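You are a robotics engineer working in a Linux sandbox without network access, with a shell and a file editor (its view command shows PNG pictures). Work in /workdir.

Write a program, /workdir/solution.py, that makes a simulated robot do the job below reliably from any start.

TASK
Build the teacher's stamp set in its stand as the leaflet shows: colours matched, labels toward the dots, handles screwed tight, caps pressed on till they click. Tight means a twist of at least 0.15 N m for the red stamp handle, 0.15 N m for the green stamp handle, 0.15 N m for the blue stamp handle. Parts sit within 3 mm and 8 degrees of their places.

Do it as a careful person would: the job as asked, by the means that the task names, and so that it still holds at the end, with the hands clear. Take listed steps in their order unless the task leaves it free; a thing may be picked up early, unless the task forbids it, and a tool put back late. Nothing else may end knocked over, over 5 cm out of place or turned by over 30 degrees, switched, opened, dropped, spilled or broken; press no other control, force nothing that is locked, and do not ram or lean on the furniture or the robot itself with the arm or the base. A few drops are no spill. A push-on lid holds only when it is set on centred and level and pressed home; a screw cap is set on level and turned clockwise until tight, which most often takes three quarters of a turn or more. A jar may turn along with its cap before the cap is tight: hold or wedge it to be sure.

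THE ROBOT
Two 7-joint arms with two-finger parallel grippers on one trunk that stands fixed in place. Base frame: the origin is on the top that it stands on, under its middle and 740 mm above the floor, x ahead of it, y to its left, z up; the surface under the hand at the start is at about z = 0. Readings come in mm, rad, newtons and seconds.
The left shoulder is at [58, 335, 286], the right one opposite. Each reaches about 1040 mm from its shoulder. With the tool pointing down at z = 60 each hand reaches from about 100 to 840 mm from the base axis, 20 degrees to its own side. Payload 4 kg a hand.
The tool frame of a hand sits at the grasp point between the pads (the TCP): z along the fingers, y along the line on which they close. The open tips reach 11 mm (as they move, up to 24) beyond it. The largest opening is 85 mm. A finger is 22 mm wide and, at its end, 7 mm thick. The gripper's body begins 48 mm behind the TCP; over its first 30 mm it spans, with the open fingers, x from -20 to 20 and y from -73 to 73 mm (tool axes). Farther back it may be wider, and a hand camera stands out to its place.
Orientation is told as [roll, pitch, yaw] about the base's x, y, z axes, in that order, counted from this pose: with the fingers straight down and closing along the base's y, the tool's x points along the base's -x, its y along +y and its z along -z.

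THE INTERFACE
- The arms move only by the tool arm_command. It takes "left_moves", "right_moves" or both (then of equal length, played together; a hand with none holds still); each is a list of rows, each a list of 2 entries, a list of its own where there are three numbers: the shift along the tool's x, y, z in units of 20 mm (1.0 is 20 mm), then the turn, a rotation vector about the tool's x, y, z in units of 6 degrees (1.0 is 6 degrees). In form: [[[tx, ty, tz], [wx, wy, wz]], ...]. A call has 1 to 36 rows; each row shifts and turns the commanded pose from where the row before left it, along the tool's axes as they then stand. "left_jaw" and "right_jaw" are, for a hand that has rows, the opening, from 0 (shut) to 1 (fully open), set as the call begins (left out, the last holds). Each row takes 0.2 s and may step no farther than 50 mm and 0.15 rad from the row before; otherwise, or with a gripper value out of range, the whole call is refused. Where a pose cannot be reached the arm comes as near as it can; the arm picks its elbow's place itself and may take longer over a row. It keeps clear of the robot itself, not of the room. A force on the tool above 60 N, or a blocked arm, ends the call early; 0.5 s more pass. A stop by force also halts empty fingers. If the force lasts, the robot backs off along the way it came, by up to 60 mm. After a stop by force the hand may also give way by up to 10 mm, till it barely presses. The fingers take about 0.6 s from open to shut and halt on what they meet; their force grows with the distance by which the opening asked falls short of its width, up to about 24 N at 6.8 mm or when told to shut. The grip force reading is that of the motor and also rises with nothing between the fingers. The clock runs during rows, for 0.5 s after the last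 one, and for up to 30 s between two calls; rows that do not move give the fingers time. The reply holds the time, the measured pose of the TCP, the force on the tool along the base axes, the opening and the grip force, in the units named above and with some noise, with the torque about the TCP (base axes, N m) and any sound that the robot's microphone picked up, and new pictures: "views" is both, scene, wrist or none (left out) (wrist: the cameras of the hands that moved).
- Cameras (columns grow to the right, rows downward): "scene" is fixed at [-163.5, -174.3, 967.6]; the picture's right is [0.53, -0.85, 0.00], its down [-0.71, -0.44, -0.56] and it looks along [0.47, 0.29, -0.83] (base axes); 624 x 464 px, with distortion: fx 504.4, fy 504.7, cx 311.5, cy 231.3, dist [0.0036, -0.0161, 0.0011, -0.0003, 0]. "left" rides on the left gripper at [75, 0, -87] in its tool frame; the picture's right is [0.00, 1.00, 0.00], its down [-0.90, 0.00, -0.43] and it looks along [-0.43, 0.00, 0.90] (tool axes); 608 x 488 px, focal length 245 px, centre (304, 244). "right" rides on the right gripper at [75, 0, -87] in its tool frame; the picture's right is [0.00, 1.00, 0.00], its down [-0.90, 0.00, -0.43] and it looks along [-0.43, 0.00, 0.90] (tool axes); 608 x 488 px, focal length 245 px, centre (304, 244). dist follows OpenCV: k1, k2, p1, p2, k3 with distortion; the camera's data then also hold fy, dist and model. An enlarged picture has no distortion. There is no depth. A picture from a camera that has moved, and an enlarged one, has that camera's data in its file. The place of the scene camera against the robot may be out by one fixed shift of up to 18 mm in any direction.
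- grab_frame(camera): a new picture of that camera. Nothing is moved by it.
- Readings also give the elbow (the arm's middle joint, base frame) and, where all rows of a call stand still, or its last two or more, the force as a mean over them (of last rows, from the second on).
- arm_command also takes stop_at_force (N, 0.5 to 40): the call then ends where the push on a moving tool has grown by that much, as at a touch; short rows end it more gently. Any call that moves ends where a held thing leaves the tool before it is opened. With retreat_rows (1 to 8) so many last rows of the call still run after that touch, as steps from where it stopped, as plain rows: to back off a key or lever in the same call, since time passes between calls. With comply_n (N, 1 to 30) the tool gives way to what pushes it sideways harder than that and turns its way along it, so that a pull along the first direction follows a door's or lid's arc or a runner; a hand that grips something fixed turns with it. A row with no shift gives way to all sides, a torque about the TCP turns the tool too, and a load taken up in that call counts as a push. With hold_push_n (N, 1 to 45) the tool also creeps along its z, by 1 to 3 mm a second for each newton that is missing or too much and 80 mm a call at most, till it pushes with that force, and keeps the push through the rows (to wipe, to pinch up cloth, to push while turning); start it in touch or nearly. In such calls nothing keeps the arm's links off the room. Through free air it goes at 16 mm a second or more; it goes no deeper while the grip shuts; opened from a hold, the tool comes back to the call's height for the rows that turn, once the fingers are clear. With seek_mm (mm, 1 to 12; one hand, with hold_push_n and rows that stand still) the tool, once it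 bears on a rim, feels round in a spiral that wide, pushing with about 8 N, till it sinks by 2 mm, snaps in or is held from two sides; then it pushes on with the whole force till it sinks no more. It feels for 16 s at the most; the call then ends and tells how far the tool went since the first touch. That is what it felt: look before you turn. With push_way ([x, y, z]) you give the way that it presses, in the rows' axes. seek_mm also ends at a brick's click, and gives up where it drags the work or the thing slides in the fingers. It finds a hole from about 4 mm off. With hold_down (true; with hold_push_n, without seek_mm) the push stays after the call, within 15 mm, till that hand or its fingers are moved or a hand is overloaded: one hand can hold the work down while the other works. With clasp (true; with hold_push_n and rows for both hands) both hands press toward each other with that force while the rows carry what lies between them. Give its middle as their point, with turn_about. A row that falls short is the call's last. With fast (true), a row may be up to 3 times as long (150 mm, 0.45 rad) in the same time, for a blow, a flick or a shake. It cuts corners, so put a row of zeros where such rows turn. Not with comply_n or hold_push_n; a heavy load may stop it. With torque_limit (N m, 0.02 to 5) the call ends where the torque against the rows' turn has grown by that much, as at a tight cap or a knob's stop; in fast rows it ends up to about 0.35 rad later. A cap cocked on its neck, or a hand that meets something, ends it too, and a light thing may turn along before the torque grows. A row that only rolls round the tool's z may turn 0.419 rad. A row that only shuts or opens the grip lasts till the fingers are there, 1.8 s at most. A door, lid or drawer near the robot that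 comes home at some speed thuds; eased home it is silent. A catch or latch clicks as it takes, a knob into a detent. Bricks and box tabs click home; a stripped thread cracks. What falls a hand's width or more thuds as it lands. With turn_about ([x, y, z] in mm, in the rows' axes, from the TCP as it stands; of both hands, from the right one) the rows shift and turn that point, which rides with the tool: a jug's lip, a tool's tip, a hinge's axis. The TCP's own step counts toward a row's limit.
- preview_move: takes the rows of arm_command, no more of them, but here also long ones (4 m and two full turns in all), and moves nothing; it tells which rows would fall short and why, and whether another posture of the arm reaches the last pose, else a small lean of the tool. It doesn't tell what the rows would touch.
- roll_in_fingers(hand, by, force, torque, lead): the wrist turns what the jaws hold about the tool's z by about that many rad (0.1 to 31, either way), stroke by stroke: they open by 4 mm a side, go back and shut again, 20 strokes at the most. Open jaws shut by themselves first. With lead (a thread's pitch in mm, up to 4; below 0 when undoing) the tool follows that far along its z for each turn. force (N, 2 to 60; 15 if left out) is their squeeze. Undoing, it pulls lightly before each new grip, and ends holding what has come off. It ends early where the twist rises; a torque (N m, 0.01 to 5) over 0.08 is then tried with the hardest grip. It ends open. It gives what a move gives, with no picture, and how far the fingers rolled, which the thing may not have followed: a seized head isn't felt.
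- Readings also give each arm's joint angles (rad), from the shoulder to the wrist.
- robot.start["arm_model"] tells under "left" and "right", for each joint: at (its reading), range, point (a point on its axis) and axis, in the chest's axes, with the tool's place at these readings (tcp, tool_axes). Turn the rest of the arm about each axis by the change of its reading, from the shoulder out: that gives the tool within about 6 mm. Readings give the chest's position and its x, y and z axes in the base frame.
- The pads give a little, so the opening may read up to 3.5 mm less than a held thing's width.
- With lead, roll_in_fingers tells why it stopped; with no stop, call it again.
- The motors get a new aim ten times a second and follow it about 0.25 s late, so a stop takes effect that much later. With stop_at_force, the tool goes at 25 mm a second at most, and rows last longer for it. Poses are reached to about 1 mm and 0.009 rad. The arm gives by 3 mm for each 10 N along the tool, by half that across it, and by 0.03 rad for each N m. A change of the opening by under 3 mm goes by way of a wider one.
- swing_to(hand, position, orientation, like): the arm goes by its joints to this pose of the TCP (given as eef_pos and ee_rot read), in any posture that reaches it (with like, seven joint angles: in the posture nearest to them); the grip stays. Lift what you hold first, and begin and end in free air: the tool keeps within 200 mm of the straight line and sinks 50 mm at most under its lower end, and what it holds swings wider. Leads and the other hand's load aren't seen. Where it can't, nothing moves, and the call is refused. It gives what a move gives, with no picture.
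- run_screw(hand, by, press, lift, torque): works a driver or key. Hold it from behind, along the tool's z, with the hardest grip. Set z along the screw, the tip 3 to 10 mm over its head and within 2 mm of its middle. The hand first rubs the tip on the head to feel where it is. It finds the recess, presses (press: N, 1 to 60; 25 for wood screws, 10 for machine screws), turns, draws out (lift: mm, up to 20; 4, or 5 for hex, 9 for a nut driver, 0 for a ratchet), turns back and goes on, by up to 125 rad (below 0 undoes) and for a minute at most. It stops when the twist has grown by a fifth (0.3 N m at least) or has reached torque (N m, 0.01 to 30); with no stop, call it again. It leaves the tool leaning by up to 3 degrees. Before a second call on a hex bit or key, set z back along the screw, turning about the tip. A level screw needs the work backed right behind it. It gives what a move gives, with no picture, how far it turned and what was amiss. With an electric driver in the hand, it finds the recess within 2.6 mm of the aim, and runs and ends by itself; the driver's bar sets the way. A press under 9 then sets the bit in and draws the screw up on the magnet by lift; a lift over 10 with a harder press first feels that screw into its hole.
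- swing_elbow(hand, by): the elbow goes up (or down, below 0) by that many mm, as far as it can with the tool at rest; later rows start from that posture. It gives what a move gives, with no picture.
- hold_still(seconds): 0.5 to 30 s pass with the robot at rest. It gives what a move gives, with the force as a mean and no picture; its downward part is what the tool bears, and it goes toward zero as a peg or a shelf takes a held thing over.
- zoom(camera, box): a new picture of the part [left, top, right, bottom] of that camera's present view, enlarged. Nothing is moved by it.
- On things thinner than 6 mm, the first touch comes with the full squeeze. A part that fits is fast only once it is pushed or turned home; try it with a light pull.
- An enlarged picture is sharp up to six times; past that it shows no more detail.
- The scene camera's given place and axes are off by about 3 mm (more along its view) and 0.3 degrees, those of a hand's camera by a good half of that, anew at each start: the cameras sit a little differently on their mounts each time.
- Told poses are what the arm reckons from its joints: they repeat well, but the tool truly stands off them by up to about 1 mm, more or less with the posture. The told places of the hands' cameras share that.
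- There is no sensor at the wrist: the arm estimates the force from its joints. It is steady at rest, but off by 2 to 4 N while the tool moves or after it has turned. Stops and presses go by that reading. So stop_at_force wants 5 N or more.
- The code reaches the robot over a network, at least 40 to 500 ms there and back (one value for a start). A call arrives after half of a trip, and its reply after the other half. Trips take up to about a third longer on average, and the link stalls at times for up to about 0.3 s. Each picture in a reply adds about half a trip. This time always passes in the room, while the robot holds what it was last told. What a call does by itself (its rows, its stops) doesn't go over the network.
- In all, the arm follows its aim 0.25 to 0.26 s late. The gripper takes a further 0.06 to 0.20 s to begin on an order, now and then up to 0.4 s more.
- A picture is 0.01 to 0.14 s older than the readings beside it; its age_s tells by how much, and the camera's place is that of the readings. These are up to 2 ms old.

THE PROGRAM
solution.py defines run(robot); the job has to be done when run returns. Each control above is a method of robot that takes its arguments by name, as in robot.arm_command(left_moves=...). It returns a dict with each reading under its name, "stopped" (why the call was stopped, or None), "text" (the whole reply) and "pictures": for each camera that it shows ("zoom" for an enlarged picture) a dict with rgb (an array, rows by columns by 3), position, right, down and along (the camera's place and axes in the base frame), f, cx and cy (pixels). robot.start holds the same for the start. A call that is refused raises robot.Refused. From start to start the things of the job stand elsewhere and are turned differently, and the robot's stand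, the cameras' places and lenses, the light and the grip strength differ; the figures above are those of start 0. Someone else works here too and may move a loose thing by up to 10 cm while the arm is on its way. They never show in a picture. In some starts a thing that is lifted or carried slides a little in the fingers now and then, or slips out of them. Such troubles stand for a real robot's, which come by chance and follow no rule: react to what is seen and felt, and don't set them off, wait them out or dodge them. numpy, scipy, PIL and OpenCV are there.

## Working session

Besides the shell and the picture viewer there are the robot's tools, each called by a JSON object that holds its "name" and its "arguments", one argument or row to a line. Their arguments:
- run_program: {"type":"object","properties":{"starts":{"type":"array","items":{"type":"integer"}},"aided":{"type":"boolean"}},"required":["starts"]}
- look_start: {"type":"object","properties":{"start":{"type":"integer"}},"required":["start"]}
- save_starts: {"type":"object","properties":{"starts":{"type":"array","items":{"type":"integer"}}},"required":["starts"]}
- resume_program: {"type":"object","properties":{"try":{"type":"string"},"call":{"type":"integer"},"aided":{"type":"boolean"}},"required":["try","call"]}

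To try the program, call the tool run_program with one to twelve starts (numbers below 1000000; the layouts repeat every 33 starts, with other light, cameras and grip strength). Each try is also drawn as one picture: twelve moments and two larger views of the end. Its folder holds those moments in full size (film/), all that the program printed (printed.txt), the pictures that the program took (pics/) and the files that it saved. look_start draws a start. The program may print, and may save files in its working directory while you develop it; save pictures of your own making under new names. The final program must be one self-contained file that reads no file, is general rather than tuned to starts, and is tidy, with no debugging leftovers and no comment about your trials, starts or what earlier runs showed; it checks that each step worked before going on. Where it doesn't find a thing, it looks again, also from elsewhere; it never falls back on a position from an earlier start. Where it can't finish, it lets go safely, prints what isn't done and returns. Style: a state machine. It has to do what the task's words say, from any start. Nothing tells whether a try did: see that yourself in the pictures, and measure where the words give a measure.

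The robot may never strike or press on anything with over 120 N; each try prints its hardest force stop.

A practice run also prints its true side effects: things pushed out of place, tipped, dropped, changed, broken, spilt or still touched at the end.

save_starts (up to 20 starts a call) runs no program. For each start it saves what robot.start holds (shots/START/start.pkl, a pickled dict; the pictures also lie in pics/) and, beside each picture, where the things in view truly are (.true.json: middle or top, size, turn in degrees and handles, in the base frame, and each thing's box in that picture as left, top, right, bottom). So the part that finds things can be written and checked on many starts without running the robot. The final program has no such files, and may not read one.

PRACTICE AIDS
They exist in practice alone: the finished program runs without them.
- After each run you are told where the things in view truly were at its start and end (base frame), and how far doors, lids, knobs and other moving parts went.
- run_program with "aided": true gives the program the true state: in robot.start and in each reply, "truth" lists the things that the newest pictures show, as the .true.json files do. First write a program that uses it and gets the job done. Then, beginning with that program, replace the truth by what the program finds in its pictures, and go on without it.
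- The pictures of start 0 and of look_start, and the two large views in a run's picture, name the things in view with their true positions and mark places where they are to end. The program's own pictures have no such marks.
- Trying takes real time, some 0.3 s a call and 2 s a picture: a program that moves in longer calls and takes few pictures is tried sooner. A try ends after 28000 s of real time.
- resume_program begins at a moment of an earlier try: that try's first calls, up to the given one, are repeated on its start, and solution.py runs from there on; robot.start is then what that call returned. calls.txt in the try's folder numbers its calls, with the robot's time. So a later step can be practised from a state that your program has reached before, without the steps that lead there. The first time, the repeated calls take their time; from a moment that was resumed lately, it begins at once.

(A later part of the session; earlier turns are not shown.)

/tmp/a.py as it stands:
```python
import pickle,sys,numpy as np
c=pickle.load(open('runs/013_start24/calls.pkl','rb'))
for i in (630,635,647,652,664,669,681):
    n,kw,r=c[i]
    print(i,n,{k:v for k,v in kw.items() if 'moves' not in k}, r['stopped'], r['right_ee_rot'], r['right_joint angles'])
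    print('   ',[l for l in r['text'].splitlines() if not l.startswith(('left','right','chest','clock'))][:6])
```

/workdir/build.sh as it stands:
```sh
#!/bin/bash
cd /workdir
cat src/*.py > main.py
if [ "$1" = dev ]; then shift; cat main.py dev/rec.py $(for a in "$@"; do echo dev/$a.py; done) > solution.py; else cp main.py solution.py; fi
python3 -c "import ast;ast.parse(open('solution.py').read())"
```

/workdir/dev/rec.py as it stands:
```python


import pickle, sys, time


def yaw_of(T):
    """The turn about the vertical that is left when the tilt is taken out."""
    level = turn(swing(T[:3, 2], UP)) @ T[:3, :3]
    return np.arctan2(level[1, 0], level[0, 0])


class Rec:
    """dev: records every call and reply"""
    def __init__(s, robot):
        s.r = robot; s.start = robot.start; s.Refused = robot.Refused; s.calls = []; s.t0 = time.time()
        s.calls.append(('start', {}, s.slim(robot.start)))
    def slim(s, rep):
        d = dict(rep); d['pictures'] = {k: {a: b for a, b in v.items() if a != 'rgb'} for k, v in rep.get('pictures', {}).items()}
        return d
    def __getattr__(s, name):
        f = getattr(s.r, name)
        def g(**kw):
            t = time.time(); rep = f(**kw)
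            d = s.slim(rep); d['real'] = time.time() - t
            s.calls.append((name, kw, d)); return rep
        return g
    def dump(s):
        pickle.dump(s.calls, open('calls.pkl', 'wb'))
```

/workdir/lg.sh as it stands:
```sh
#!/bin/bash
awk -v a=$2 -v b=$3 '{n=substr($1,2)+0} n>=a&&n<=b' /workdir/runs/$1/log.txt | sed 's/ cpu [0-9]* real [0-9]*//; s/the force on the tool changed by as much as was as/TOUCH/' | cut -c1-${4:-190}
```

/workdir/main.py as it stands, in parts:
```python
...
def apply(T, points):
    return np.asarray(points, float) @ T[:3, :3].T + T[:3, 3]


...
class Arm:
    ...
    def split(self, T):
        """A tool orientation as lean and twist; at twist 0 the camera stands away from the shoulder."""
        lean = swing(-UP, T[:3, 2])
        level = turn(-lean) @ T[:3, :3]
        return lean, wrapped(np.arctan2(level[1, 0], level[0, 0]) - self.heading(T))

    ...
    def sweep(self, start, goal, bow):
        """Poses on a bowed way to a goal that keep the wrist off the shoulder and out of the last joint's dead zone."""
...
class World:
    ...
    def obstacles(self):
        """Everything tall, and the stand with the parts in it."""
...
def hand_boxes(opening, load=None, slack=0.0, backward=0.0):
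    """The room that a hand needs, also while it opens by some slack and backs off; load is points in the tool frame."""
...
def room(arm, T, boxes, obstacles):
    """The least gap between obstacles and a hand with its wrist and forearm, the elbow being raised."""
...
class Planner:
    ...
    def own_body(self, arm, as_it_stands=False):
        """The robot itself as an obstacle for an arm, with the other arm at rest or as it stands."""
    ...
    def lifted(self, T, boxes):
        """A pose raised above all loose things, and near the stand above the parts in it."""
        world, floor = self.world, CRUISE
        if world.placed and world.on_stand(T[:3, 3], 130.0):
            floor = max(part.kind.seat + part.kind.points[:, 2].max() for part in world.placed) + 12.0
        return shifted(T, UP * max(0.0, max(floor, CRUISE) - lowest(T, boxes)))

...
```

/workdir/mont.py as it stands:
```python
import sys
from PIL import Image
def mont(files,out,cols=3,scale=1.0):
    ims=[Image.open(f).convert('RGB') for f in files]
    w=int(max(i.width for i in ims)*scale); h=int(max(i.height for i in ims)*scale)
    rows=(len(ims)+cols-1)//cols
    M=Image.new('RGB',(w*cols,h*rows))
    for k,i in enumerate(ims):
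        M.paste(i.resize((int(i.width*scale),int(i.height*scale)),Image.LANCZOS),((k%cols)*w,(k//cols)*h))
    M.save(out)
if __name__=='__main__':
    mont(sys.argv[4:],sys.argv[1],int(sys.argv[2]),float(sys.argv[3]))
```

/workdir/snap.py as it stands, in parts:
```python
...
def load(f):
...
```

```bash
cd /workdir; ./lg.sh 020_start161 440 900 200 | grep -v "in_reach" | head -120
```

```text
[442 619s]    route right NONE to [ 492. -239.  239.] lean [ 0.3 -0.   0. ] twist 0.56
[445 619s]    route right NONE to [ 514. -151.  354.] lean [ 0. -0.  0.] twist -1.06
[445 619s] FIND blue handle right
[445 619s]    best_hint [ 520. -156.   32.] [] handle v3
[448 619s]    route right NONE to [ 472. -177.  175.] lean [ 0.3 -0.   0. ] twist -0.59
[451 619s]    route right NONE to [ 490. -157.  181.] lean [ 0.3 -0.   0. ] twist -1.15
[454 619s]    route right NONE to [ 491. -207.  249.] lean [ 0.3 -0.   0. ] twist -0.56
[457 619s]    route right NONE to [ 440. -196.  155.] lean [ 0.21 -0.21  0.  ] twist -0.00
[460 619s]    route right NONE to [ 452. -220.  152.] lean [ 0.21 -0.21  0.  ] twist 0.60
[463 619s]    route right NONE to [ 479. -135.  176.] lean [ 0.21 -0.21  0.  ] twist -1.71
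[466 619s]    route right NONE to [ 521. -254.  234.] lean [ 0.3 -0.   0. ] twist 1.64
[469 619s]    route right NONE to [ 512. -155.  354.] lean [ 0. -0.  0.] twist -0.53
[469 619s] FIND blue handle right
[469 619s]    best_hint [65. 14. 85.] [77.] None v0
[477 658s] FIND blue handle right
[477 658s]    best_hint [-399. -359.   12.] [200.] None v0
[477 658s]    route right NONE to [-396. -412.  155.] lean [ 0. -0.  0.] twist -1.69
[479 667s]    raise_elbow r arm_command 0 j [ 1.42 -0.11  0.01  2.14 -0.24  0.98 -1.36] elbow [  58. -378.  704.] want [  53. -377.  704.] 
[481 673s]    raise_elbow r swing_elbow 48 j [ 2.6  -0.22 -0.98  2.1   0.03  1.09 -1.23] elbow [ 145. -372.  696.] want [  99. -299.  704.] 
[488 680s] FIND blue handle right
[488 680s]    best_hint [-480. -412.   12.] [155.] None v0
[491 688s]    raise_elbow r swing_elbow 43 j [ 2.82  0.54 -0.52  1.75  0.32  0.94 -1.18] elbow [-140. -256.  649.] want [-133. -336.  660.] 
[498 693s] FIND blue handle right
[498 693s]    best_hint [-320. -373.   12.] [67.] None v0
[506 703s] FIND blue handle right
[506 703s]    best_hint [-399. -359.   12.] [200.] None v1
[514 714s] FIND blue handle right
[514 714s]    best_hint [-480. -412.   12.] [155.] None v1
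[522 724s] FIND blue handle right
[522 724s]    best_hint [ 520. -156.   32.] [] handle v4
[525 724s]    route right NONE to [ 455. -147.  169.] lean [ 0.21 -0.21  0.  ] twist -1.18
[528 724s]    route right NONE to [ 476. -227.  159.] lean [ 0.3 -0.   0. ] twist 0.58
[531 724s]    route right NONE to [ 491. -207.  249.] lean [ 0.3 -0.   0. ] twist -0.56
[534 724s]    route right NONE to [ 467. -171.  250.] lean [ 0.21 -0.21  0.  ] twist -1.67
[537 724s]    route right NONE to [ 505. -137.  182.] lean [ 0.21 -0.21  0.  ] twist -2.21
[540 724s]    route right NONE to [ 433. -181.  154.] lean [-0.  -0.3  0. ] twist 0.00
[544 739s]    raise_elbow r arm_command 0 j [ 3.08 -0.16 -2.98  1.92 -0.56  1.25 -1.25] elbow [ 128. -316.  701.] want [ 124. -338.  702.] 
[545 742s]    move r X  at [ 524.3 -197.7  185.8] off [-5.4 -3.7  7.1] w 82.4 F [-18.0, -10.3, 14.5]  
[548 742s]    route right NONE to [ 443. -191.  240.] lean [ 0.21 -0.21  0.  ] twist -0.58
[548 742s] FIND blue handle right
[548 742s] SURVEY blue handle right
[551 742s]    route right NONE to [ 444. -262.  380.] lean [ 0. -0.  0.] twist -1.57
[553 744s]    move l X  at [ 502.4 -114.    28.4] off [  74.6 -342.6 -316.6] w 39.2 F [1.3, 2.1, -2.0] the arm was blocked (hand on the other arm); the c 
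[555 746s]    move l X  at [406.5 -41.5  86.3] off [  99.2  -80.9 -258.7] w 39.2 F [0.2, 0.9, -8.0] the arm was blocked; the commanded pose is now the 
[557 751s]    move l X  at [347.6 580.6 344.1] off [-2.9  3.1 -0.9] w 39.2 F [-0.4, -1.4, 0.3]  
[562 757s]    route right NONE to [ 428. -229.  345.] lean [ 0. -0.  0.] twist -1.67
[565 757s]    route right NONE to [308. -39. 345.] lean [ 0. -0.  0.] twist 1.67
[568 757s]    route right NONE to [ 444. -262.  380.] lean [ 0. -0.  0.] twist -1.57
[570 759s] SURVEY blue handle left
[578 768s]    add_station at [474. 257. 431.]
[585 775s]    add_station at [301. -15. 432.]
[592 784s]    add_station at [404. 572. 431.]
[597 789s]    route right NONE to [ 399. -270.  345.] lean [ 0. -0.  0.] twist -0.00
[600 789s]    route right NONE to [257. -48. 345.] lean [ 0. -0.  0.] twist -0.00
[603 789s]    route right NONE to [ 444. -262.  380.] lean [ 0. -0.  0.] twist -1.57
[605 792s]    fit_stand (227.5,177.6,-0.0 y-92.9 t0.0) q 0.86 ERR [ 0.5  0.6 -0. ] true y-93.0 t0
[605 792s]    fit_stand (224.5,181.3,-0.0 y-4.2 t0.0) q 0.26 ERR [-2.5  4.3 -0. ] true y-93.0 t0
[605 792s]    fit_stand (226.3,178.4,0.0 y87.0 t0.0) q 0.24 ERR [-0.7  1.4  0. ] true y-93.0 t0
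[605 792s]    fit_stand (223.3,177.3,-0.0 y177.0 t0.0) q 0.45 ERR [-3.7  0.3 -0. ] true y-93.0 t0
[605 792s] FIND blue handle left
[605 792s]    best_hint [ 523. -159.    3.] [406.] None v0
[610 803s]    route right NONE to [ 519. -151.  155.] lean [ 0.3 -0.   0. ] twist -1.68
[613 803s]    route right NONE to [ 475. -179.  146.] lean [ 0.3 -0.   0. ] twist -0.59
[616 803s]    route right NONE to [ 479. -230.  130.] lean [ 0.3 -0.   0. ] twist 0.58
[619 803s]    route right NONE to [ 529. -127.  225.] lean [ 0. -0.  0.] twist -2.16
[622 803s]    route right NONE to [ 501. -184.  225.] lean [ 0. -0.  0.] twist 0.56
[625 803s]    route right NONE to [ 500. -247.  125.] lean [ 0.3 -0.   0. ] twist 1.15
[628 803s]    route right NONE to [ 470. -205.  138.] lean [ 0.3 -0.   0. ] twist -0.00
[631 803s]    route right NONE to [ 546. -156.  153.] lean [ 0.3 -0.   0. ] twist -2.19
[631 803s] FIND blue handle right
[631 803s]    best_hint [549. 577.  12.] [273.] None v0
[634 803s]    route right NONE to [ 444. -262.  380.] lean [ 0. -0.  0.] twist -1.57
[637 803s]    route right NONE to [ 444. -262.  380.] lean [ 0. -0.  0.] twist -1.57
[639 818s]    move l X  at [515.6 593.8 254.4] off [ 5.5  1.6 22. ] w 81.6 F [3.4, -0.9, 34.6]  
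[641 820s]    move l X  at [486.6 589.4 207.5] off [ -6.7  -2.7 -21.3] w 85.1 F [0.9, 0.7, 0.1]  
[649 825s] FIND blue handle left
[649 825s]    best_hint [390. 349.  74.] [ 45. 114.] None v0
[656 840s]    identify blue cap (401.9,302.0,68.3 y54.8 t111.1) q 0.46 ERR [  87.1 -271.8   60.1] true y-131.0 t0 marks 0.00 -0.67
[656 840s]    identify blue die (360.8,205.5,34.2 y152.2 t95.3) q 0.40 ERR [182.2  -9.9 -10.7] true y87.0 t0 marks 0.08 0.02
[657 840s] FIND blue handle left
[657 840s]    best_hint [407. 306.  62.] [] None v0
[664 861s]    identify blue cap (408.9,304.3,64.5 y-122.4 t167.3) q 0.49 ERR [  89.8 -272.6   52.6] true y-131.0 t0 marks 0.00 -0.42
[664 861s]    identify blue cap (363.8,213.4,41.6 y-1.4 t109.2) q 0.38 ERR [  49.5 -362.2   33.6] true y-131.0 t0 marks 0.00 -0.45
[665 861s] FIND blue handle left
[665 861s]    best_hint [604. 384.  12.] [408.] None v0
[673 880s] FIND blue handle left
[673 880s]    best_hint [378. 185.  12.] [151. 238.] None v0
[681 904s]    identify blue cap (374.2,209.9,42.2 y157.3 t62.5) q 0.48 ERR [  50.  -362.9   39. ] true y-131.0 t0 marks 0.00 0.00
[682 904s] FIND blue handle left
[682 904s]    best_hint [569. 492.  12.] [231.] None v0
[690 924s] FIND blue handle left
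[690 924s]    best_hint [462. 506.  12.] [138.  62.] None v0
[697 938s]    identify blue cap (319.9,575.6,0.4 y175.8 t0.3) q 0.94 ERR [-0.1 -0.4  0.4] true y-131.0 t0 marks 0.98 0.00
[698 938s] FIND blue handle left
[698 938s]    best_hint [315. 547.  12.] [201.] None v0
[705 950s]    identify blue cap (320.5,576.2,0.7 y-6.7 t0.5) q 0.97 ERR [0.4 0.2 0.7] true y-131.0 t0 marks 1.00 0.00
[706 950s] FIND blue handle left
[706 950s]    best_hint [565. 391.  12.] [216.] None v0
[714 970s] FIND blue handle left
[714 970s]    best_hint [460. 481.  12.] [165.] None v0
[722 986s] FIND blue handle left
[722 986s]    best_hint [353. 262.  12.] [ 33. 107.] None v0
[725 1006s]    unwind l swing_to j [-0.41  0.19  0.04  1.41 -0.01  1.55 -1.56] elbow [130. 366. 699.] want [132. 364. 699.] 
[728 1006s]    route right NONE to [347. 224. 159.] lean [-0.  -0.3  0. ] twist 1.13
[731 1006s]    route right NONE to [324. 211. 152.] lean [-0.  -0.3  0. ] twist 0.57
[734 1006s]    route right NONE to [272. 226. 136.] lean [ 0.21 -0.21  0.  ] twist -1.14
[737 1006s]    route right NONE to [ 444. -262.  380.] lean [ 0. -0.  0.] twist -1.57
[744 1020s]    identify blue die (365.0,215.9,30.1 y-10.8 t78.0) q 0.72 ERR [186.5 -10.7  -8.6] true y87.0 t0 marks -0.27 -0.26
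[744 1020s]    identify blue cap (401.1,311.7,64.4 y13.4 t114.2) q 0.39 ERR [  85.1 -268.1   56. ] true y-131.0 t0 marks 0.00 -0.53
[745 1020s] FIND blue handle left
[745 1020s]    best_hint [521. 540.  12.] [ 36. 107.] None v0
[753 1039s] FIND blue handle left
[753 1039s]    best_hint [604. 384.  12.] [408.] None v1
[761 1051s] FIND blue handle left
[761 1051s]    best_hint [ 523. -159.    3.] [406.] None v1
[766 1062s]    route right NONE to [ 479. -230.  130.] lean [ 0.3 -0.   0. ] twist 0.58
[769 1062s]    route right NONE to [ 519. -151.  155.] lean [ 0.3 -0.   0. ] twist -1.68
[772 1062s]    route right NONE to [ 508. -140.  153.] lean [ 0.21 -0.21  0.  ] twist -2.21
[775 1062s]    route right NONE to [ 444. -210.  207.] lean [ 0.21 -0.21  0.  ] twist -0.00
[778 1062s]    route right NONE to [ 446. -194.  211.] lean [ 0.21 -0.21  0.  ] twist -0.58
```

```bash
cd /workdir; cat snap.py replay.py st.py pm.py; ls runs/020_start161 runs/020_start161/film | head -40
```

```text
"""snap.py run call -> v/snap_<run>_<call>.pkl with plain data of the job's state; load(path) rebuilds a Job with the current main.py"""
import sys,pickle,numpy as np
def save(d,calls):
    import replay,importlib.util
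    spec=importlib.util.spec_from_file_location('old',d+'/solution.py'); m=importlib.util.module_from_spec(spec); sys.modules['old']=m; spec.loader.exec_module(m)
    fake=replay.Fake(d,10**9); job=m.Job(fake); state=job.survey; calls=sorted(calls)
    while state and calls:
        if fake.i>=calls[0] and state.__name__ not in ('next_part',):
            w=job.world; nm=lambda p:(p.colour,p.kind.name)
            data=dict(d=d,i=fake.i,state=state.__name__,part=nm(job.part),lying=job.lying,clutter=job.clutter,grip=job.grip,goal=job.goal,arm=job.arm.side,
              world=dict(stand=w.stand,edges=w.edges,seen=w.seen,table=w.table,inland=w.inland),placed=[nm(p) for p in w.placed],
              hints=[(h.colour,h.point,h.areas,h.kind and h.kind.name,h.visits) for h in w.hints],rests={a.side:T for a,T in job.planner.rests.items()},
              arms={a.side:dict(pose=a.pose,aim=a.aim,opening=a.opening,joints=a.joints,elbow=a.elbow,fix=a.camera.fix,tables=a.camera.tables) for a in job.arms})
            f=f"v/snap_{d.split('/')[-1]}_{calls.pop(0)}.pkl"; pickle.dump(data,open(f,'wb')); print(f,state.__name__,job.part,flush=True)
            continue
        state=(m.HOOK(job,state) or state)()
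def load(f):
    import main as m,replay
    s=pickle.load(open(f,'rb')); job=m.Job(replay.Fake(s['d'],0)); K={k.name:k for k in (m.DIE,m.MOUNT,m.HANDLE,m.CAP,m.PAD)}; P=lambda t:m.Part(t[0],K[t[1]])
    job.world.__dict__.update(s['world']); job.world.leaflet=m.Leaflet(job.world.edges[job.world.edges[:,2]>40]); job.world.placed=[P(t) for t in s['placed']]
    job.world.hints=[m.Hint(c,p,a,K.get(k),v) for c,p,a,k,v in s['hints']]
    for a in job.arms:
        d=dict(s['arms'][a.side]); a.camera.fix=d.pop('fix'); a.camera.tables=d.pop('tables'); a.__dict__.update(d); job.planner.rests[a]=s['rests'][a.side]
        if a.side==s['arm']: job.arm=a
    job.part=P(s['part']); job.lying,job.clutter,job.grip,job.goal=s['lying'],s['clutter'],s['grip'],s['goal']
    return job
if __name__=='__main__': save(sys.argv[1],[int(a) for a in sys.argv[2:]])
"""replay(run_dir, call) -> (module, job) : replays the run's own solution.py on its recorded replies up to a call"""
import pickle,glob,os,sys,importlib.util,numpy as np,cv2
class Stop(Exception): pass
class Fake:
    class Refused(Exception): pass
    def __init__(s,d,upto):
        s.calls=pickle.load(open(d+'/calls.pkl','rb')); s.i=0; s.upto=upto; s.k=0
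        s.files=sorted((f for f in glob.glob(d+'/pics/*.png') if not os.path.basename(f).startswith('000')),key=lambda f:int(os.path.basename(f).split('_')[0]))
        s.start=dict(s.calls[0][2]); s.start['pictures']={k:dict(v,rgb=cv2.imread(f'{d}/pics/000_{k}.png')[...,::-1].copy()) for k,v in s.start['pictures'].items()}
    def __getattr__(s,name):
        if name.startswith('_'): raise AttributeError(name)
        def g(**kw):
            if s.i>=s.upto: raise Stop()
            n,k,r=s.calls[s.i+1]
            if n!=name:
                if name=='preview_move': raise s.Refused()
                raise RuntimeError(f'diverged at {s.i+1}: {name} vs {n}')
            s.i+=1; r=dict(r); pics={}
            for key,v in r['pictures'].items():
                pics[key]=dict(v,rgb=cv2.imread(s.files[s.k])[...,::-1].copy()); s.k+=1
            r['pictures']=pics; return r
        return g
def replay(d,upto):
    spec=importlib.util.spec_from_file_location('old',d+'/solution.py'); m=importlib.util.module_from_spec(spec); sys.modules['old']=m; spec.loader.exec_module(m)
    job=m.Job(Fake(d,upto))
    try: job.run()
    except Stop: pass
    return m,job
import sys,re
# compact state sequence per part
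for d in sys.argv[1:]:
    print('==',d); last=None; out=''
    for l in open(d+'/log.txt'):
        m=re.match(r'\[(\d+) (\d+)s\] ([A-Z_]+) (.*?) ?(right|left)? ?cpu',l)
        if m:
            c,t,s,part,arm=m.groups()
            if s in('NEXT_PART',): continue
            if part!=last: out+=f'\n {part} @{c}: '; last=part
            out+={'FIND':'f','PICK':'P','CHECK_GRIP':'g','CARRY':'c','SET_IN':'I','SET_DOWN':'D','READ_LABEL':'l','RELEASE':'r','VERIFY':'v','SCREW':'S','PRESS':'K'}.get(s,'<'+s+'>')
        elif ' X ' in l and 'stop=' not in l and 'hold=' not in l: out+='!'
        elif 'in_reach' in l: out+='?'
        elif 'NONE' in l: out+='-'
        elif 'raise_elbow' in l: out+='^'
        elif 'unwind' in l: out+='U'
        elif 'seek=' in l: out+='~'
    print(out)
"""pm.py RUN out cols scale CALL... : montage of the pictures taken at some calls"""
import pickle,glob,os,sys
from mont import mont
def picmap(d):
    calls=pickle.load(open(d+'/calls.pkl','rb'))
    files=sorted((f for f in glob.glob(d+'/pics/*.png') if not os.path.basename(f).startswith('000')),key=lambda f:int(os.path.basename(f).split('_')[0]))
    k=0;m={}
    for i,(n,kw,r) in enumerate(calls[1:],1):
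        for key in r['pictures']: m[i]=files[k]; k+=1
    return m
if __name__=='__main__':
    m=picmap(sys.argv[1]); mont([m[int(c)] for c in sys.argv[5:]],sys.argv[2],int(sys.argv[3]),float(sys.argv[4]))
runs/020_start161:
calls.pkl
calls.txt
film
film.png
log.txt
pics
printed.txt
solution.py

runs/020_start161/film:
00_0s.png
01_57s.png
02_112s.png
03_185s.png
04_311s.png
05_484s.png
06_742s.png
07_921s.png
08_1138s.png
09_1416s.png
10_1761s.png
11_2072s.png
```

```bash
cd /workdir; ./build.sh dev log; (time python3 snap.py runs/020_start161 365 376) 2>&1 | tail -5
```

```text
v/snap_020_start161_376.pkl find blue handle

real	1m30.413s
user	1m39.439s
sys	0m2.719s
```

View /workdir/runs/020_start161/film.png

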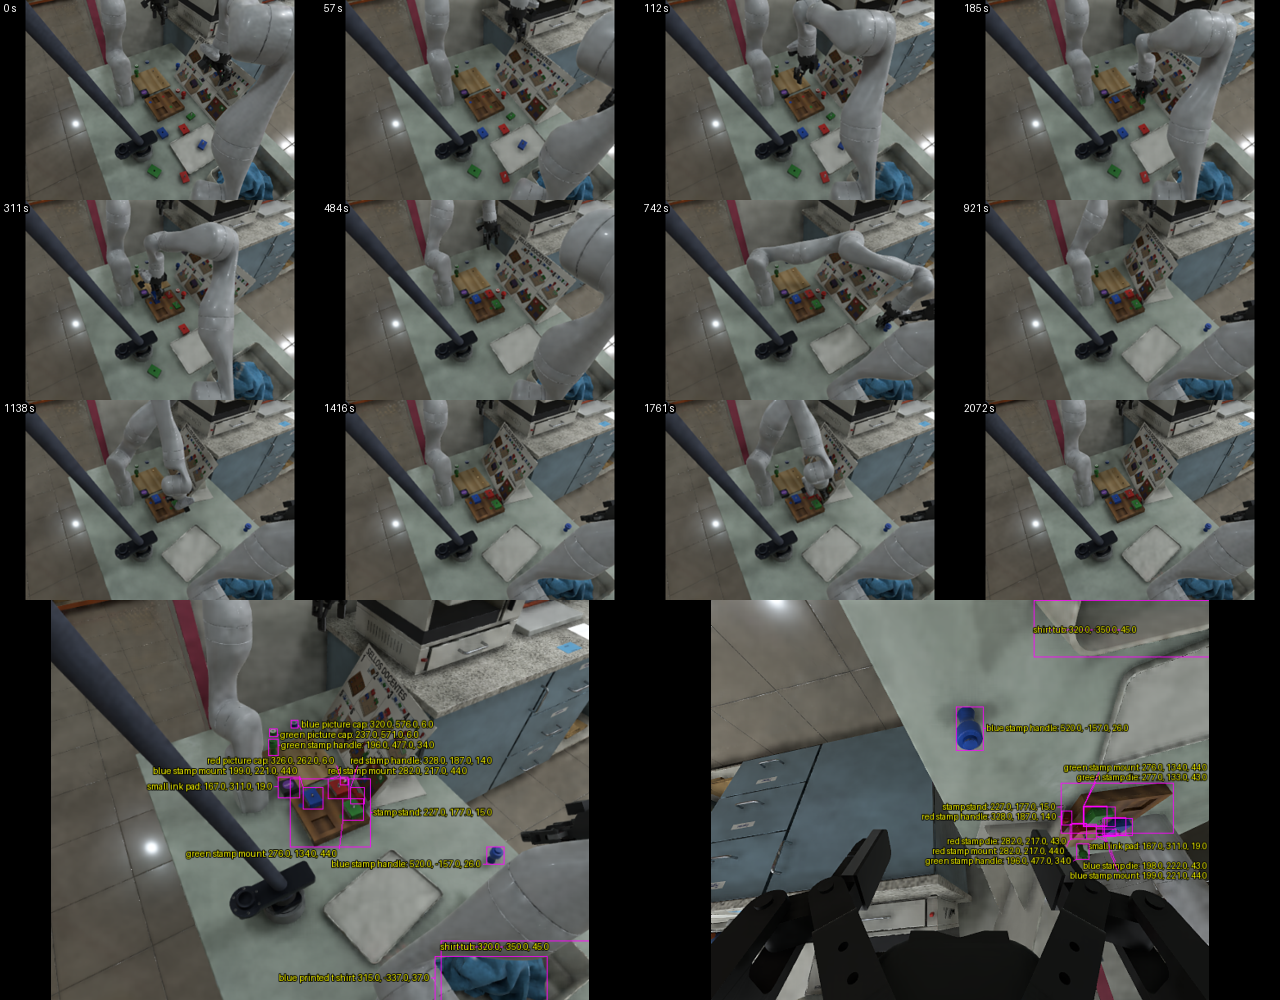

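```bash
cd /workdir; cat > v/t161.py <<'E'
import sys; sys.path.insert(0,'.')
import snap,numpy as np,main as m
job=snap.load('v/snap_020_start161_376.pkl'); arm=job.arm; P=job.planner
print(arm.side,np.round(arm.aim[:3,3]),arm.split(arm.aim),arm.joints,arm.shoulder, 'leaflet',np.round(m.apply(job.world.leaflet.frame,[[e,0,0] for e in job.world.leaflet.ends])), np.round(job.world.stand[:3,3]))
goal=P.rests[arm]; boxes=m.hand_boxes(arm.opening); W=job.world.obstacles(); B=P.own_body(arm,True)
start=P.lifted(arm.aim,boxes)
print([ (round(m.room(arm,T,boxes,W)),round(m.room(arm,T,boxes,B))) for T in (start,goal)])
for bow in m.BOWS:
    path=[start]+[P.lifted(T,boxes) for T in arm.sweep(start,goal,np.array(bow,float))[:-1]]+[goal]
    print(bow,'W',[round(m.room(arm,T,boxes,W)) for T in path][:22],'\n     B',[round(m.room(arm,T,boxes,B)) for T in path][:12])
E
python3 v/t161.py
```

```text
left [ 521. -156.   98.] (array([ 0.0013481 ,  0.00686896, -0.        ]), np.float64(-0.9539964449300591)) [ 0.787  1.065 -0.063  0.775  0.052  1.307  0.932] [ 59.868 330.024 285.9  ] leaflet [[404. 368.   0.]
 [398. -67.   0.]] [228. 177.  -0.]
[(22, 9), (30, 30)]
(0, 0, 0) W [22, 3, -15, -20, -26, -25, -22, -22, -16, -15, -9, -3, 3, 15, 23, 30, 30, 30, 30, 30, 30, 30] 
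     B [9, 27, 30, 30, 30, 30, 30, 30, 30, 30, 30, 30]
(0, 0, 70) W [22, 21, 16, 8, -3, -3, -6, -23, -18, -12, -8, 1, 19, 30, 30, 30, 30, 30, 30, 30, 30, 30] 
     B [9, 9, 13, 21, 30, 30, 30, 30, 30, 30, 30, 30]
(0, 0, 150) W [22, 21, 17, 10, 2, 10, -6, -14, -4, 11, 26, 30, 30, 30, 30, 30, 30, 30, 30, 30, 30, 30] 
     B [9, 9, 13, 16, 13, 19, 30, 30, 30, 30, 30, 30]
(-110, 0, 0) W [22, 21, 18, 11, 6, 12, -1, -8, 3, 20, 30, 30, 30, 30, 30, 30, 30, 30, 30, 30, 30, 30] 
     B [9, 7, 10, 17, 29, 30, 30, 30, 30, 30, 30, 30]
(0, 110, 0) W [22, 9, -7, -15, -28, -27, -24, -27, -24, -23, -19, -15, -6, 9, 23, 30, 30, 30, 30, 30, 30, 30] 
     B [9, 21, 30, 30, 30, 30, 30, 30, 30, 30, 30, 30]
(0, -110, 0) W [22, 30, 30, 30, 30, 30, 27, 14, 11, 0, -17, -14, -10, -3, 15, 30, 30, 30, 30, 30, 30, 30] 
     B [9, 0, -6, -10, -10, -6, 1, 13, 21, 27, 30, 30]
(110, 0, 0) W [22, 21, 17, 8, -4, -14, -19, -24, -31, -26, -21, -25, -25, -24, -19, -13, -6, -8, -4, 0, 14, 26] 
     B [9, 15, 24, 30, 30, 30, 30, 30, 30, 30, 30, 30]
(0, 0, 250) W [22, 21, 19, 13, 20, 21, 7, 11, 30, 30, 30, 30, 30, 30, 30, 30, 30, 30, 30, 30, 30, 30] 
     B [9, 8, 12, 1, 5, 14, 19, 29, 30, 30, 30, 30]
(-110, 0, 150) W [22, 22, 21, 19, 30, 24, 20, 30, 30, 30, 30, 30, 30, 30, 30, 30, 30, 30, 30, 30, 30, 30] 
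     B [9, 5, 8, 14, 10, 17, 19, 30, 30, 30, 30, 30]
(0, 110, 150) W [22, 9, -5, -7, -12, -23, -18, -14, -4, 12, 29, 30, 30, 30, 30, 30, 30, 30, 30, 30, 30, 30] 
     B [9, 20, 30, 30, 30, 30, 30, 30, 30, 30, 30, 30]
(0, -110, 150) W [22, 30, 30, 30, 30, 30, 30, 30, 26, 19, 26, 30, 30, 30, 30, 30, 30, 30, 30, 30, 30, 30] 
     B [9, -2, -8, -11, -19, -29, -26, -17, -7, 7, 27, 30]
(110, 0, 150) W [22, 21, 16, 7, -4, 2, -7, -10, -4, -1, 2, 23, 30, 30, 30, 30, 30, 30, 30, 30, 30, 30] 
     B [9, 13, 22, 30, 30, 30, 30, 30, 30, 30, 30, 30]
(0, -200, 80) W [22, 30, 30, 30, 30, 30, 30, 30, 30, 30, 30, 30, 30, 30, 30, 30, 30, 30, 30, 30, 30, 30] 
     B [9, -10, -25, -36, -43, -47, -48, -45, -39, -34, -35, -30]
(0, 200, 80) W [22, 0, -17, -24, -25, -26, -23, -21, -13, -12, -2, 16, 30, 30, 30, 30, 30, 30, 30, 30, 30, 30] 
     B [9, 29, 30, 30, 30, 30, 30, 30, 30, 30, 30, 30]
(0, 0, 330) W [22, 22, 21, 17, 30, 30, 28, 29, 30, 30, 30, 30, 30, 30, 30, 30, 30, 30, 30, 30, 30, 30] 
     B [9, 8, 5, -5, 1, 5, -2, 11, 30, 30, 30, 30]
```

```bash
cd /workdir; sed -n 1,140p src/55_parts.py; cat dev/rec.py dev/only.py build.sh
```

```text
# --------------------------------------------------------------------------------------------- finding the parts

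def rings(*profile):
    """Points of a round solid, from pairs of height and radius."""
    angles = np.linspace(0, 2 * np.pi, 32, endpoint=False)
    return np.array([(radius * np.cos(a), radius * np.sin(a), z) for z, radius in profile for a in angles])


def block(half_x, half_y, bottom, top, bevel=0.0):
    insets = bevel * (1.0 - np.eye(3)) if bevel else np.zeros((1, 3))
    return np.vstack([corners((-half_x, -half_y, bottom) + inset, (half_x, half_y, top) - inset) for inset in insets])


@dataclass(eq=False)
class Kind:
    """A kind of part. Its frame lies in the middle of its foot, with z up and x along its longer side."""
    name: str
    solids: list    # convex pieces
    painted: list   # those that show its colour
    round: bool
    area: float     # of its colour, seen from above
    waist: float    # height at which it is gripped
    bite: float     # how far the finger tips reach below the waist
    seat: float     # height of its foot when it is in its place
    rest: float     # the same before it is screwed or pressed home
    entry: float    # the same where it first meets what it goes into or onto
    turns: int      # in how many turns it fits its place

    @cached_property
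    def points(self):
        return np.vstack(self.solids)

    @cached_property
    def middle(self):
        return np.vstack(self.painted).mean(axis=0)

    @cached_property
    def girth(self):
        """The height of the middle of its widest stretch."""
        radii = np.linalg.norm(self.points[:, :2], axis=1)
        return self.points[radii > radii.max() - 0.1, 2].mean()

    def width(self, azimuth):
        return np.ptp(self.points @ yawed(azimuth)[:, 1])

    def held_at(self, azimuth, pitch, shy=0.0, aside=0.0):
        """The tool's pose in the part's frame, for fingers that come from some side; they may stop short or aside."""
        waist = self.waist if abs(pitch) < 1.6 else 2.0 * self.girth - self.waist
        frame = pose(waist * UP, yawed(azimuth) @ turn([0.0, pitch, 0.0]) @ TOOL_DOWN)
        return frame @ pose([aside, 0.0, self.bite - shy - tip_reach(self.width(azimuth))])


HANDLE_SOLIDS = [rings((0, 10.9), (14, 7.9)), rings((14, 7.9), (22, 7.9)),
                 rings((22, 7.9), (30, 14.3), (44, 14.3), (46, 13.2)), rings((46, 8), (50.8, 8), (52, 7.2))]
RUBBER, STUD = block(21.3, 14.3, 0, 3), rings((17, 3), (41, 3))
DIE = Kind("die", [block(22, 15, 0, 17), STUD], [block(21.8, 14.8, 3, 17, 0.5)],
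           round=False, area=1400, waist=13, bite=3, seat=22, rest=22, entry=30, turns=2)
MOUNT = Kind("mount", [block(26, 19, 0, 19)], [block(25.9, 18.9, 0, 19, 0.5)],
             round=False, area=2100, waist=12, bite=6, seat=34, rest=34, entry=63, turns=1)
HANDLE = Kind("handle", HANDLE_SOLIDS, HANDLE_SOLIDS,
              round=True, area=900, waist=37, bite=9, seat=53, rest=56, entry=63, turns=16)
CAP = Kind("cap", [rings((0, 13), (12, 13))], [rings((0, 12.8), (11.4, 12.8), (12, 12.2))],
           round=True, area=280, waist=7, bite=4, seat=99, rest=100, entry=105, turns=16)
PAD = Kind("ink pad", [block(24, 24, 0, 22)], [rings((22, 16.9))],
           round=False, area=900, waist=15, bite=4, seat=22, rest=22, entry=30, turns=4)
PAD_BOX = block(23.7, 23.7, 0, 22, 1.1)
DISCS = {CAP: rings((12.35, 10.6)), PAD: PAD.painted[0]}
# What tells a part's top from its foot: a mark, the way along z that it faces, and the least contrast of its edges.
MARKS = {DIE: (STUD, 1, 0.04), MOUNT: (block(22.5, 15.5, 0, 0), -1, 0.04),
         CAP: (DISCS[CAP], 1, 0.27), PAD: (DISCS[PAD], 1, 0.04)}
WAYS = np.array([(np.cos(a), np.sin(a)) for a in np.linspace(0, 2 * np.pi, 32, endpoint=False)])


@dataclass(frozen=True)
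class Part:
    colour: str
    kind: Kind

    def __str__(self):
        return self.kind.name if self.kind is PAD else f"{self.colour} {self.kind.name}"

    @property
    def painted(self):
        """The rubber of a die is red too."""
        return [RUBBER] + DIE.painted if self.kind is DIE and self.colour == "red" else self.kind.painted

    def faces(self, eye, sunk):
        """The outlines to trace from a point in the part's frame: solids, a colour, and the side that it is on."""
        solids, colour = ([PAD_BOX], "dark") if self.kind is PAD else (self.painted, self.colour)
        bare = [np.maximum(solid, [-np.inf, -np.inf, sunk]) for solid in solids if solid[:, 2].max() > sunk]
        faces = [(bare, colour, 1)]
        if self.kind in DISCS and unit(eye - DISCS[self.kind].mean(axis=0))[2] > 0.3:
            faces.append(([DISCS[self.kind]], self.colour, 1 if self.kind is PAD else -1))
        return faces

    def overturned(self, T):
        """The other pose in which the part shows the same outline."""
        heights = (PAD_BOX if self.kind is PAD else np.vstack(self.painted))[:, 2]
        return T @ pose((heights.min() + heights.max()) * UP, turn([np.pi, 0.0, 0.0]))

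    def place(self, stand):
        return stand @ pose([*POCKETS[self.colour][0], self.kind.seat])


class Outline:
    """How far a patch of a picture reaches in each way; ways in which it is cut off don't count."""

    def __init__(self, view, patch, cut):
        self.view = view
        contours = cv2.findContours(patch.astype(np.uint8), cv2.RETR_EXTERNAL, cv2.CHAIN_APPROX_SIMPLE)[0]
        border = np.vstack(contours)[:, 0] if contours else np.zeros((1, 2))
        tips = border[(border @ WAYS.T).argmax(axis=0)]
        self.reach = (tips * WAYS).sum(axis=1) + 0.4
        self.free = ~view.lookup(cut, tips + 2.0 * WAYS, True) & bool(contours)
        self.middle = (border.min(axis=0) + border.max(axis=0)) / 2
        self.back = inverse(view.pose)

    def misses(self, points):
        """By how many mm the patch reaches beyond the points."""
        local = apply(self.back, points)
        beyond = self.reach - (self.view.pixels(local) @ WAYS.T).max(axis=0)
        return beyond[self.free] * local[:, 2].mean() / self.view.f


def patches(mask, least, join):
    """The connected patches of a mask that have at least so many pixels; gaps up to a width are bridged."""
    joined = ndimage.binary_fill_holes(cv2.dilate(mask.astype(np.uint8), np.ones((int(join) + 1,) * 2)))
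    count, labels = cv2.connectedComponents(joined.astype(np.uint8))
    labels *= mask
    sizes = np.bincount(labels.ravel(), minlength=count)
    return [labels == label for label in range(1, count) if sizes[label] >= least]


def meeting_point(outlines):
    """The point nearest to the rays through the outlines' middles, and how far the farthest ray passes from it."""
    eyes = [outline.view.pose[:3, 3] for outline in outlines]
    rays = [unit(outline.view.rays(outline.middle)) for outline in outlines]
    across = [np.eye(3) - np.outer(ray, ray) for ray in rays]


import pickle, sys, time


def yaw_of(T):
    """The turn about the vertical that is left when the tilt is taken out."""
    level = turn(swing(T[:3, 2], UP)) @ T[:3, :3]
    return np.arctan2(level[1, 0], level[0, 0])


class Rec:
    """dev: records every call and reply"""
    def __init__(s, robot):
        s.r = robot; s.start = robot.start; s.Refused = robot.Refused; s.calls = []; s.t0 = time.time()
        s.calls.append(('start', {}, s.slim(robot.start)))
    def slim(s, rep):
        d = dict(rep); d['pictures'] = {k: {a: b for a, b in v.items() if a != 'rgb'} for k, v in rep.get('pictures', {}).items()}
        return d
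    def __getattr__(s, name):
        f = getattr(s.r, name)
        def g(**kw):
            t = time.time(); rep = f(**kw)
            d = s.slim(rep); d['real'] = time.time() - t
            s.calls.append((name, kw, d)); return rep
        return g
    def dump(s):
        pickle.dump(s.calls, open('calls.pkl', 'wb'))


def HOOK(job, state):
    if state == job.next_part and job.part is None:
        hs = [t for n, kw, r in job.robot.calls for t in r.get('truth') or [] if t['name'].endswith('stamp handle')]
        t = min(hs, key=lambda t: np.hypot(t['centre'][0] - 160, t['centre'][1] - 300))
        job.part = Part(t['name'].split()[0], HANDLE)
        return job.find
    if state == job.set_down and not job.tries['again']:
        job.tries['again'] += 1
    elif job.tries['again']:
        job.doubts = []
        STEPS.clear()
        return job.finish if state != job.report else None
TIME_CAP = 800
#!/bin/bash
cd /workdir
cat src/*.py > main.py
if [ "$1" = dev ]; then shift; cat main.py dev/rec.py $(for a in "$@"; do echo dev/$a.py; done) > solution.py; else cp main.py solution.py; fi
python3 -c "import ast;ast.parse(open('solution.py').read())"
```

```bash
cd /workdir; (python3 snap.py runs/020_start155 646 661 725 > v/s155.txt 2>&1 &) ; (python3 snap.py runs/020_start173 521 558 622 > v/s173.txt 2>&1 &); sed -n 140,330p src/55_parts.py; python3 pm.py runs/020_start155 v/a.png 3 0.7 639 648 649 653 657 661
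```

```text
    across = [np.eye(3) - np.outer(ray, ray) for ray in rays]
    point = np.linalg.lstsq(sum(across), sum(A @ eye for A, eye in zip(across, eyes)), rcond=None)[0]
    return point, max(np.linalg.norm(A @ (point - eye)) for A, eye in zip(across, eyes))


def matched_patches(views, colour, known):
    """Patches of one colour that show the same low thing in all pictures, each as its point and its outlines.

    Some known solids are left out.
    """
    found = []
    for view in views:
        per_mm = view.f / view.pose[2, 3]
        cut = view.fingers | view.drawn(known, 2 * per_mm)
        found.append([Outline(view, patch, cut)
                      for patch in patches(view.masks[colour] & ~cut, 25 * per_mm ** 2, 3 * per_mm)])
    matches = []
    for first in found[0] if all(found) else []:
        def doubt(other):
            point, miss = meeting_point([first, other])
            return miss + 0.15 * max(0.0, abs(point[2] - 25.0) - 25.0)
        outlines = [first] + [min(others, key=doubt) for others in found[1:]]
        point, miss = meeting_point(outlines)
        if miss < 8.0 and -20.0 < point[2] < 125.0:
            matches.append((point, outlines))
    return matches


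def fit_outlines(pairs, T, middle, spread, scale):
    """Moves a pose till points match outlines. Gives the pose and the misfit."""
    def residuals(x):
        now = nudged(T, x, middle)
        return np.concatenate([outline.misses(apply(now, points)) for outline, points in pairs])

    x = solve(residuals, spread, scale)
    misses = residuals(x)
    return nudged(T, x, middle), np.mean(np.minimum(misses ** 2, 9.0)) ** 0.5 if len(misses) >= 12 else np.inf


def silhouette(view, T, solids):
    """Spots along the outline that convex solids make together in a picture, and the way out at each."""
    flats = [view.project(apply(T, solid)).astype(np.float32) for solid in solids]
    hulls = [cv2.convexHull(flat, returnPoints=False).ravel() for flat in flats]
    spots, outs = [], []
    for solid, flat, hull in zip(solids, flats, hulls):
        loop = np.append(hull, hull[0])
        walked = np.append(0.0, np.linalg.norm(np.diff(solid[loop], axis=0), axis=1).cumsum())
        side, share = np.divmod(np.interp(np.arange(0.5, walked[-1], 1.2), walked, np.arange(len(loop))), 1.0)
        start, end = loop[side.astype(int)], loop[side.astype(int) + 1]
        points, out = solid[start] + share[:, None] * (solid[end] - solid[start]), normals(flat[end] - flat[start])
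        outside = [all(other is flat or cv2.pointPolygonTest(other[rim], tuple(pixel), False) < 0
                       for other, rim in zip(flats, hulls)) for pixel in view.project(apply(T, points)) + 0.5 * out]
        spots.append(points[outside])
        outs.append(out[outside])
    return np.vstack(spots), np.vstack(outs)


def cross_part(view, T, width, hidden, solids, colour, side):
    """Seeks the outline of some solids, with a colour on the inner side (1) or on the outer side (-1)."""
    spots, outs = silhouette(view, T, solids)
    crossings = Crossings(view, T, spots, side * outs, width, hidden)
    change, painted = crossings.contrast(), view.lookup(view.masks[colour], crossings.lines, False)
    inside, outside = np.roll(painted, 3, axis=1), np.roll(painted, -3, axis=1)
    return crossings.settle(change, change * (0.1 + inside) * (1.3 - outside), 0.02)


def trace(views, part, T, spread, widths, held=False, sunk=0.0):
    """Fits a part closely to its edges, free by a spread in the base's axes or, if it is held, in the tool's."""
    def seek(now, width):
        return [cross_part(view, now, width, view.fingers & (part.kind is HANDLE or not held), *face) for view in views
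                for face in part.faces(apply(inverse(now), view.pose[:3, 3]), sunk)]

    return fit_edges(seek, T, part.kind.middle, spread, widths, views[0].tool[:3, :3] if held else np.eye(3))


def mark_shown(view, part, T):
    """How well a picture bears out a part's mark at a pose: from -1 to 1, and 0 where the mark would be hidden."""
    mark, side, least = MARKS[part.kind]
    facing = side * unit(apply(inverse(T), view.pose[:3, 3]) - mark[0, 2] * UP)[2]
    if mark is not STUD and facing < 0.35:
        return 0.0
    hidden = view.fingers | view.drawn([apply(T, part.kind.solids[0])] if facing < 0.0 else [], 2)
    crossings = Crossings(view, T, *silhouette(view, T, [mark]), 0.5, hidden)
    return np.mean(crossings.free * np.sign(crossings.contrast().max(axis=1) - least))


def righted(views, part, T, up):
    """A pose or the overturned one: that which the part's mark bears out, else that nearer to an expected way up."""
    def merit(P):
        return np.mean([mark_shown(view, part, P) for view in views]) + 0.08 * P[:3, 2] @ up

    return max((T, part.overturned(T)), key=merit) if part.kind in MARKS else T


def resting_turns(kind):
    """Orientations from which a fit reaches every way in which a part can lie, or the overturned way."""
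    def fan(pitch, roll, count, span):
        return [yawed(span * k / count) @ turn([roll, pitch, 0.0]) for k in range(count)]

    if kind is PAD:
        return fan(0, 0, 3, np.pi / 2) + fan(np.pi / 2, 0, 4, 2 * np.pi)
    if kind is HANDLE:
        return fan(0, 0, 1, 0) + fan(1.4, 0, 6, 2 * np.pi) + fan(np.pi, 0, 1, 0)
    if kind is CAP:
        return fan(0, 0, 1, 0) + fan(0.6, 0, 4, 2 * np.pi) + fan(np.pi / 2, 0, 3, np.pi)
    leaning = fan(0.9, 0, 6, 2 * np.pi) if kind is DIE else []
    return fan(0, 0, 4, np.pi) + fan(np.pi / 2, 0, 2, np.pi) + fan(0, np.pi / 2, 3, np.pi) + leaning


def dark_body(view, label):
    """The outline of the ink pad's black box around the middle of its label."""
    near = view.drawn([label + rings((-22, 38), (0, 38))])
    return Outline(view, view.masks["dark"] & near, ~near | view.fingers)


def identify(point, outlines, sign, up):
    """The part and pose that explain the outlines of a mask best, and the share of its edges that the pictures show."""
    rough = []
    for part in [Part(sign, kind) for kind in (DIE, MOUNT, HANDLE, CAP)] if sign in DOTS else [Part("purple", PAD)]:
        kind, shape = part.kind, PAD_BOX if sign == "dark" else np.vstack(part.painted)
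        pairs, middle = [(outline, shape) for outline in outlines], shape.mean(axis=0)
        if sign == "purple":
            pairs += [(dark_body(outline.view, point), kind.points) for outline in outlines]
        fits = []
        for rotation in resting_turns(kind):
            T, _ = fit_outlines(pairs, pose(point, rotation) @ pose(-middle), middle, [8] * 3 + [0.2] * 3, 2.0)
            T, misfit = fit_outlines(pairs, T, middle, [5] * 3 + [0.2] * 3, 0.4)
            fits.append((misfit + 0.1 * max(0.0, -3.0 - apply(T, shape)[:, 2].min()), part, T))
        rough += sorted(fits, key=lambda fit: fit[0])[:2]
    views, results = [outline.view for outline in outlines], []
    for misfit, part, start in sorted(rough, key=lambda fit: fit[0])[:5]:
        T, share = trace(views, part, start, [4.0] * 3 + [0.2] * 3, (4.0, 2.5, 1.5, 1.0))
        if (other := righted(views, part, T, up)) is not T:
            T, share = trace(views, part, other, [4.0] * 3 + [0.2] * 3, (2.5, 1.5, 1.0))
        results.append((share - 0.1 * misfit, part, T, share))
        if share > 0.8:
            break
    return max(results, key=lambda result: result[0])[1:]


def settled(views, part, T, share):
    """A fitted pose, made level if the pictures bear that out."""
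    if tilt_of(T) > 0.2:
        return T
    level = nudged(T, np.append(np.zeros(3), swing(T[:3, 2], UP)), part.kind.middle)
    level, level_share = trace(views, part, level, [3.0, 3.0, 3.0, 1e-5, 1e-5, 0.1], (2.5, 1.5, 1.0))
    return level if level_share > share - 0.18 else T


def retrace(view, part, T):
    """Fits a part again where it was seen to lie."""
    rock = 0.05 if tilt_of(T) > 0.01 else 1e-5
    return trace([view], part, T, [3.0, 3.0, 1.0, rock, rock, 0.05], (6.0, 3.0, 1.5, 0.8))


def trace_held(view, part, T):
    """Fits a part between the fingers, where it can slide, swing and cock. Gives its pose and a share of edges."""
    flat, cocked = [4.0, 1.0, 4.0, 0.003, 0.06, 0.003], [4.0, 3.0, 4.0, 0.06, 0.06, 0.02]
    results = [trace([view], part, T, flat, (3.0, 1.5, 0.8, 0.6), held=True)]

    def merit(result):
        return result[1] - 0.4 * gap(result[0], T)[1]

    starts = [(0.86, flat, [x, 0.0, z, 0.0, pitch, 0.0])
              for pitch, z, x in itertools.product((0.0, -0.3, 0.3), (0.0, 7.0), (0.0, -7.0, 7.0))]
    for enough, spread, step in starts + [(0.6, cocked, [0.0, 0.0, 0.0, roll, 0.0, 0.0]) for roll in (-0.15, 0.15)]:
        if max(map(merit, results)) < enough:
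            start = nudged(T, np.array(step), part.kind.waist * UP, view.tool[:3, :3])
            results.append(trace([view], part, start, spread, (6.0, 3.0, 1.5, 0.8, 0.6), held=True))
    return max(results, key=merit)


def label_side(view, part, T):
    """Which long side of a mount bears the printed label: -1 or 1 along its y, or 0 if the picture doesn't tell."""
    eye = apply(inverse(T), view.pose[:3, 3])
    side = np.sign(eye[1])
    pixels = view.project(apply(T, lattice((-18.0, 19.0 * side, 5.5), (18.0, 19.0 * side, 13.5), 0.5)))
    if unit(eye - [0.0, 19.0 * side, 9.5])[1] * side < 0.2 or view.lookup(view.fingers, pixels, True).any():
        return 0
    painted = view.lookup(view.masks["faint " + part.colour], pixels, False).mean()
    dark, light = np.percentile(view.lookup(view.colours.mean(axis=2), pixels, 0.0), [4, 80])
    if painted < 0.5 and dark < 0.7 * light:
        return side
    return -side if painted > 0.85 and dark > 0.7 * light else 0
```

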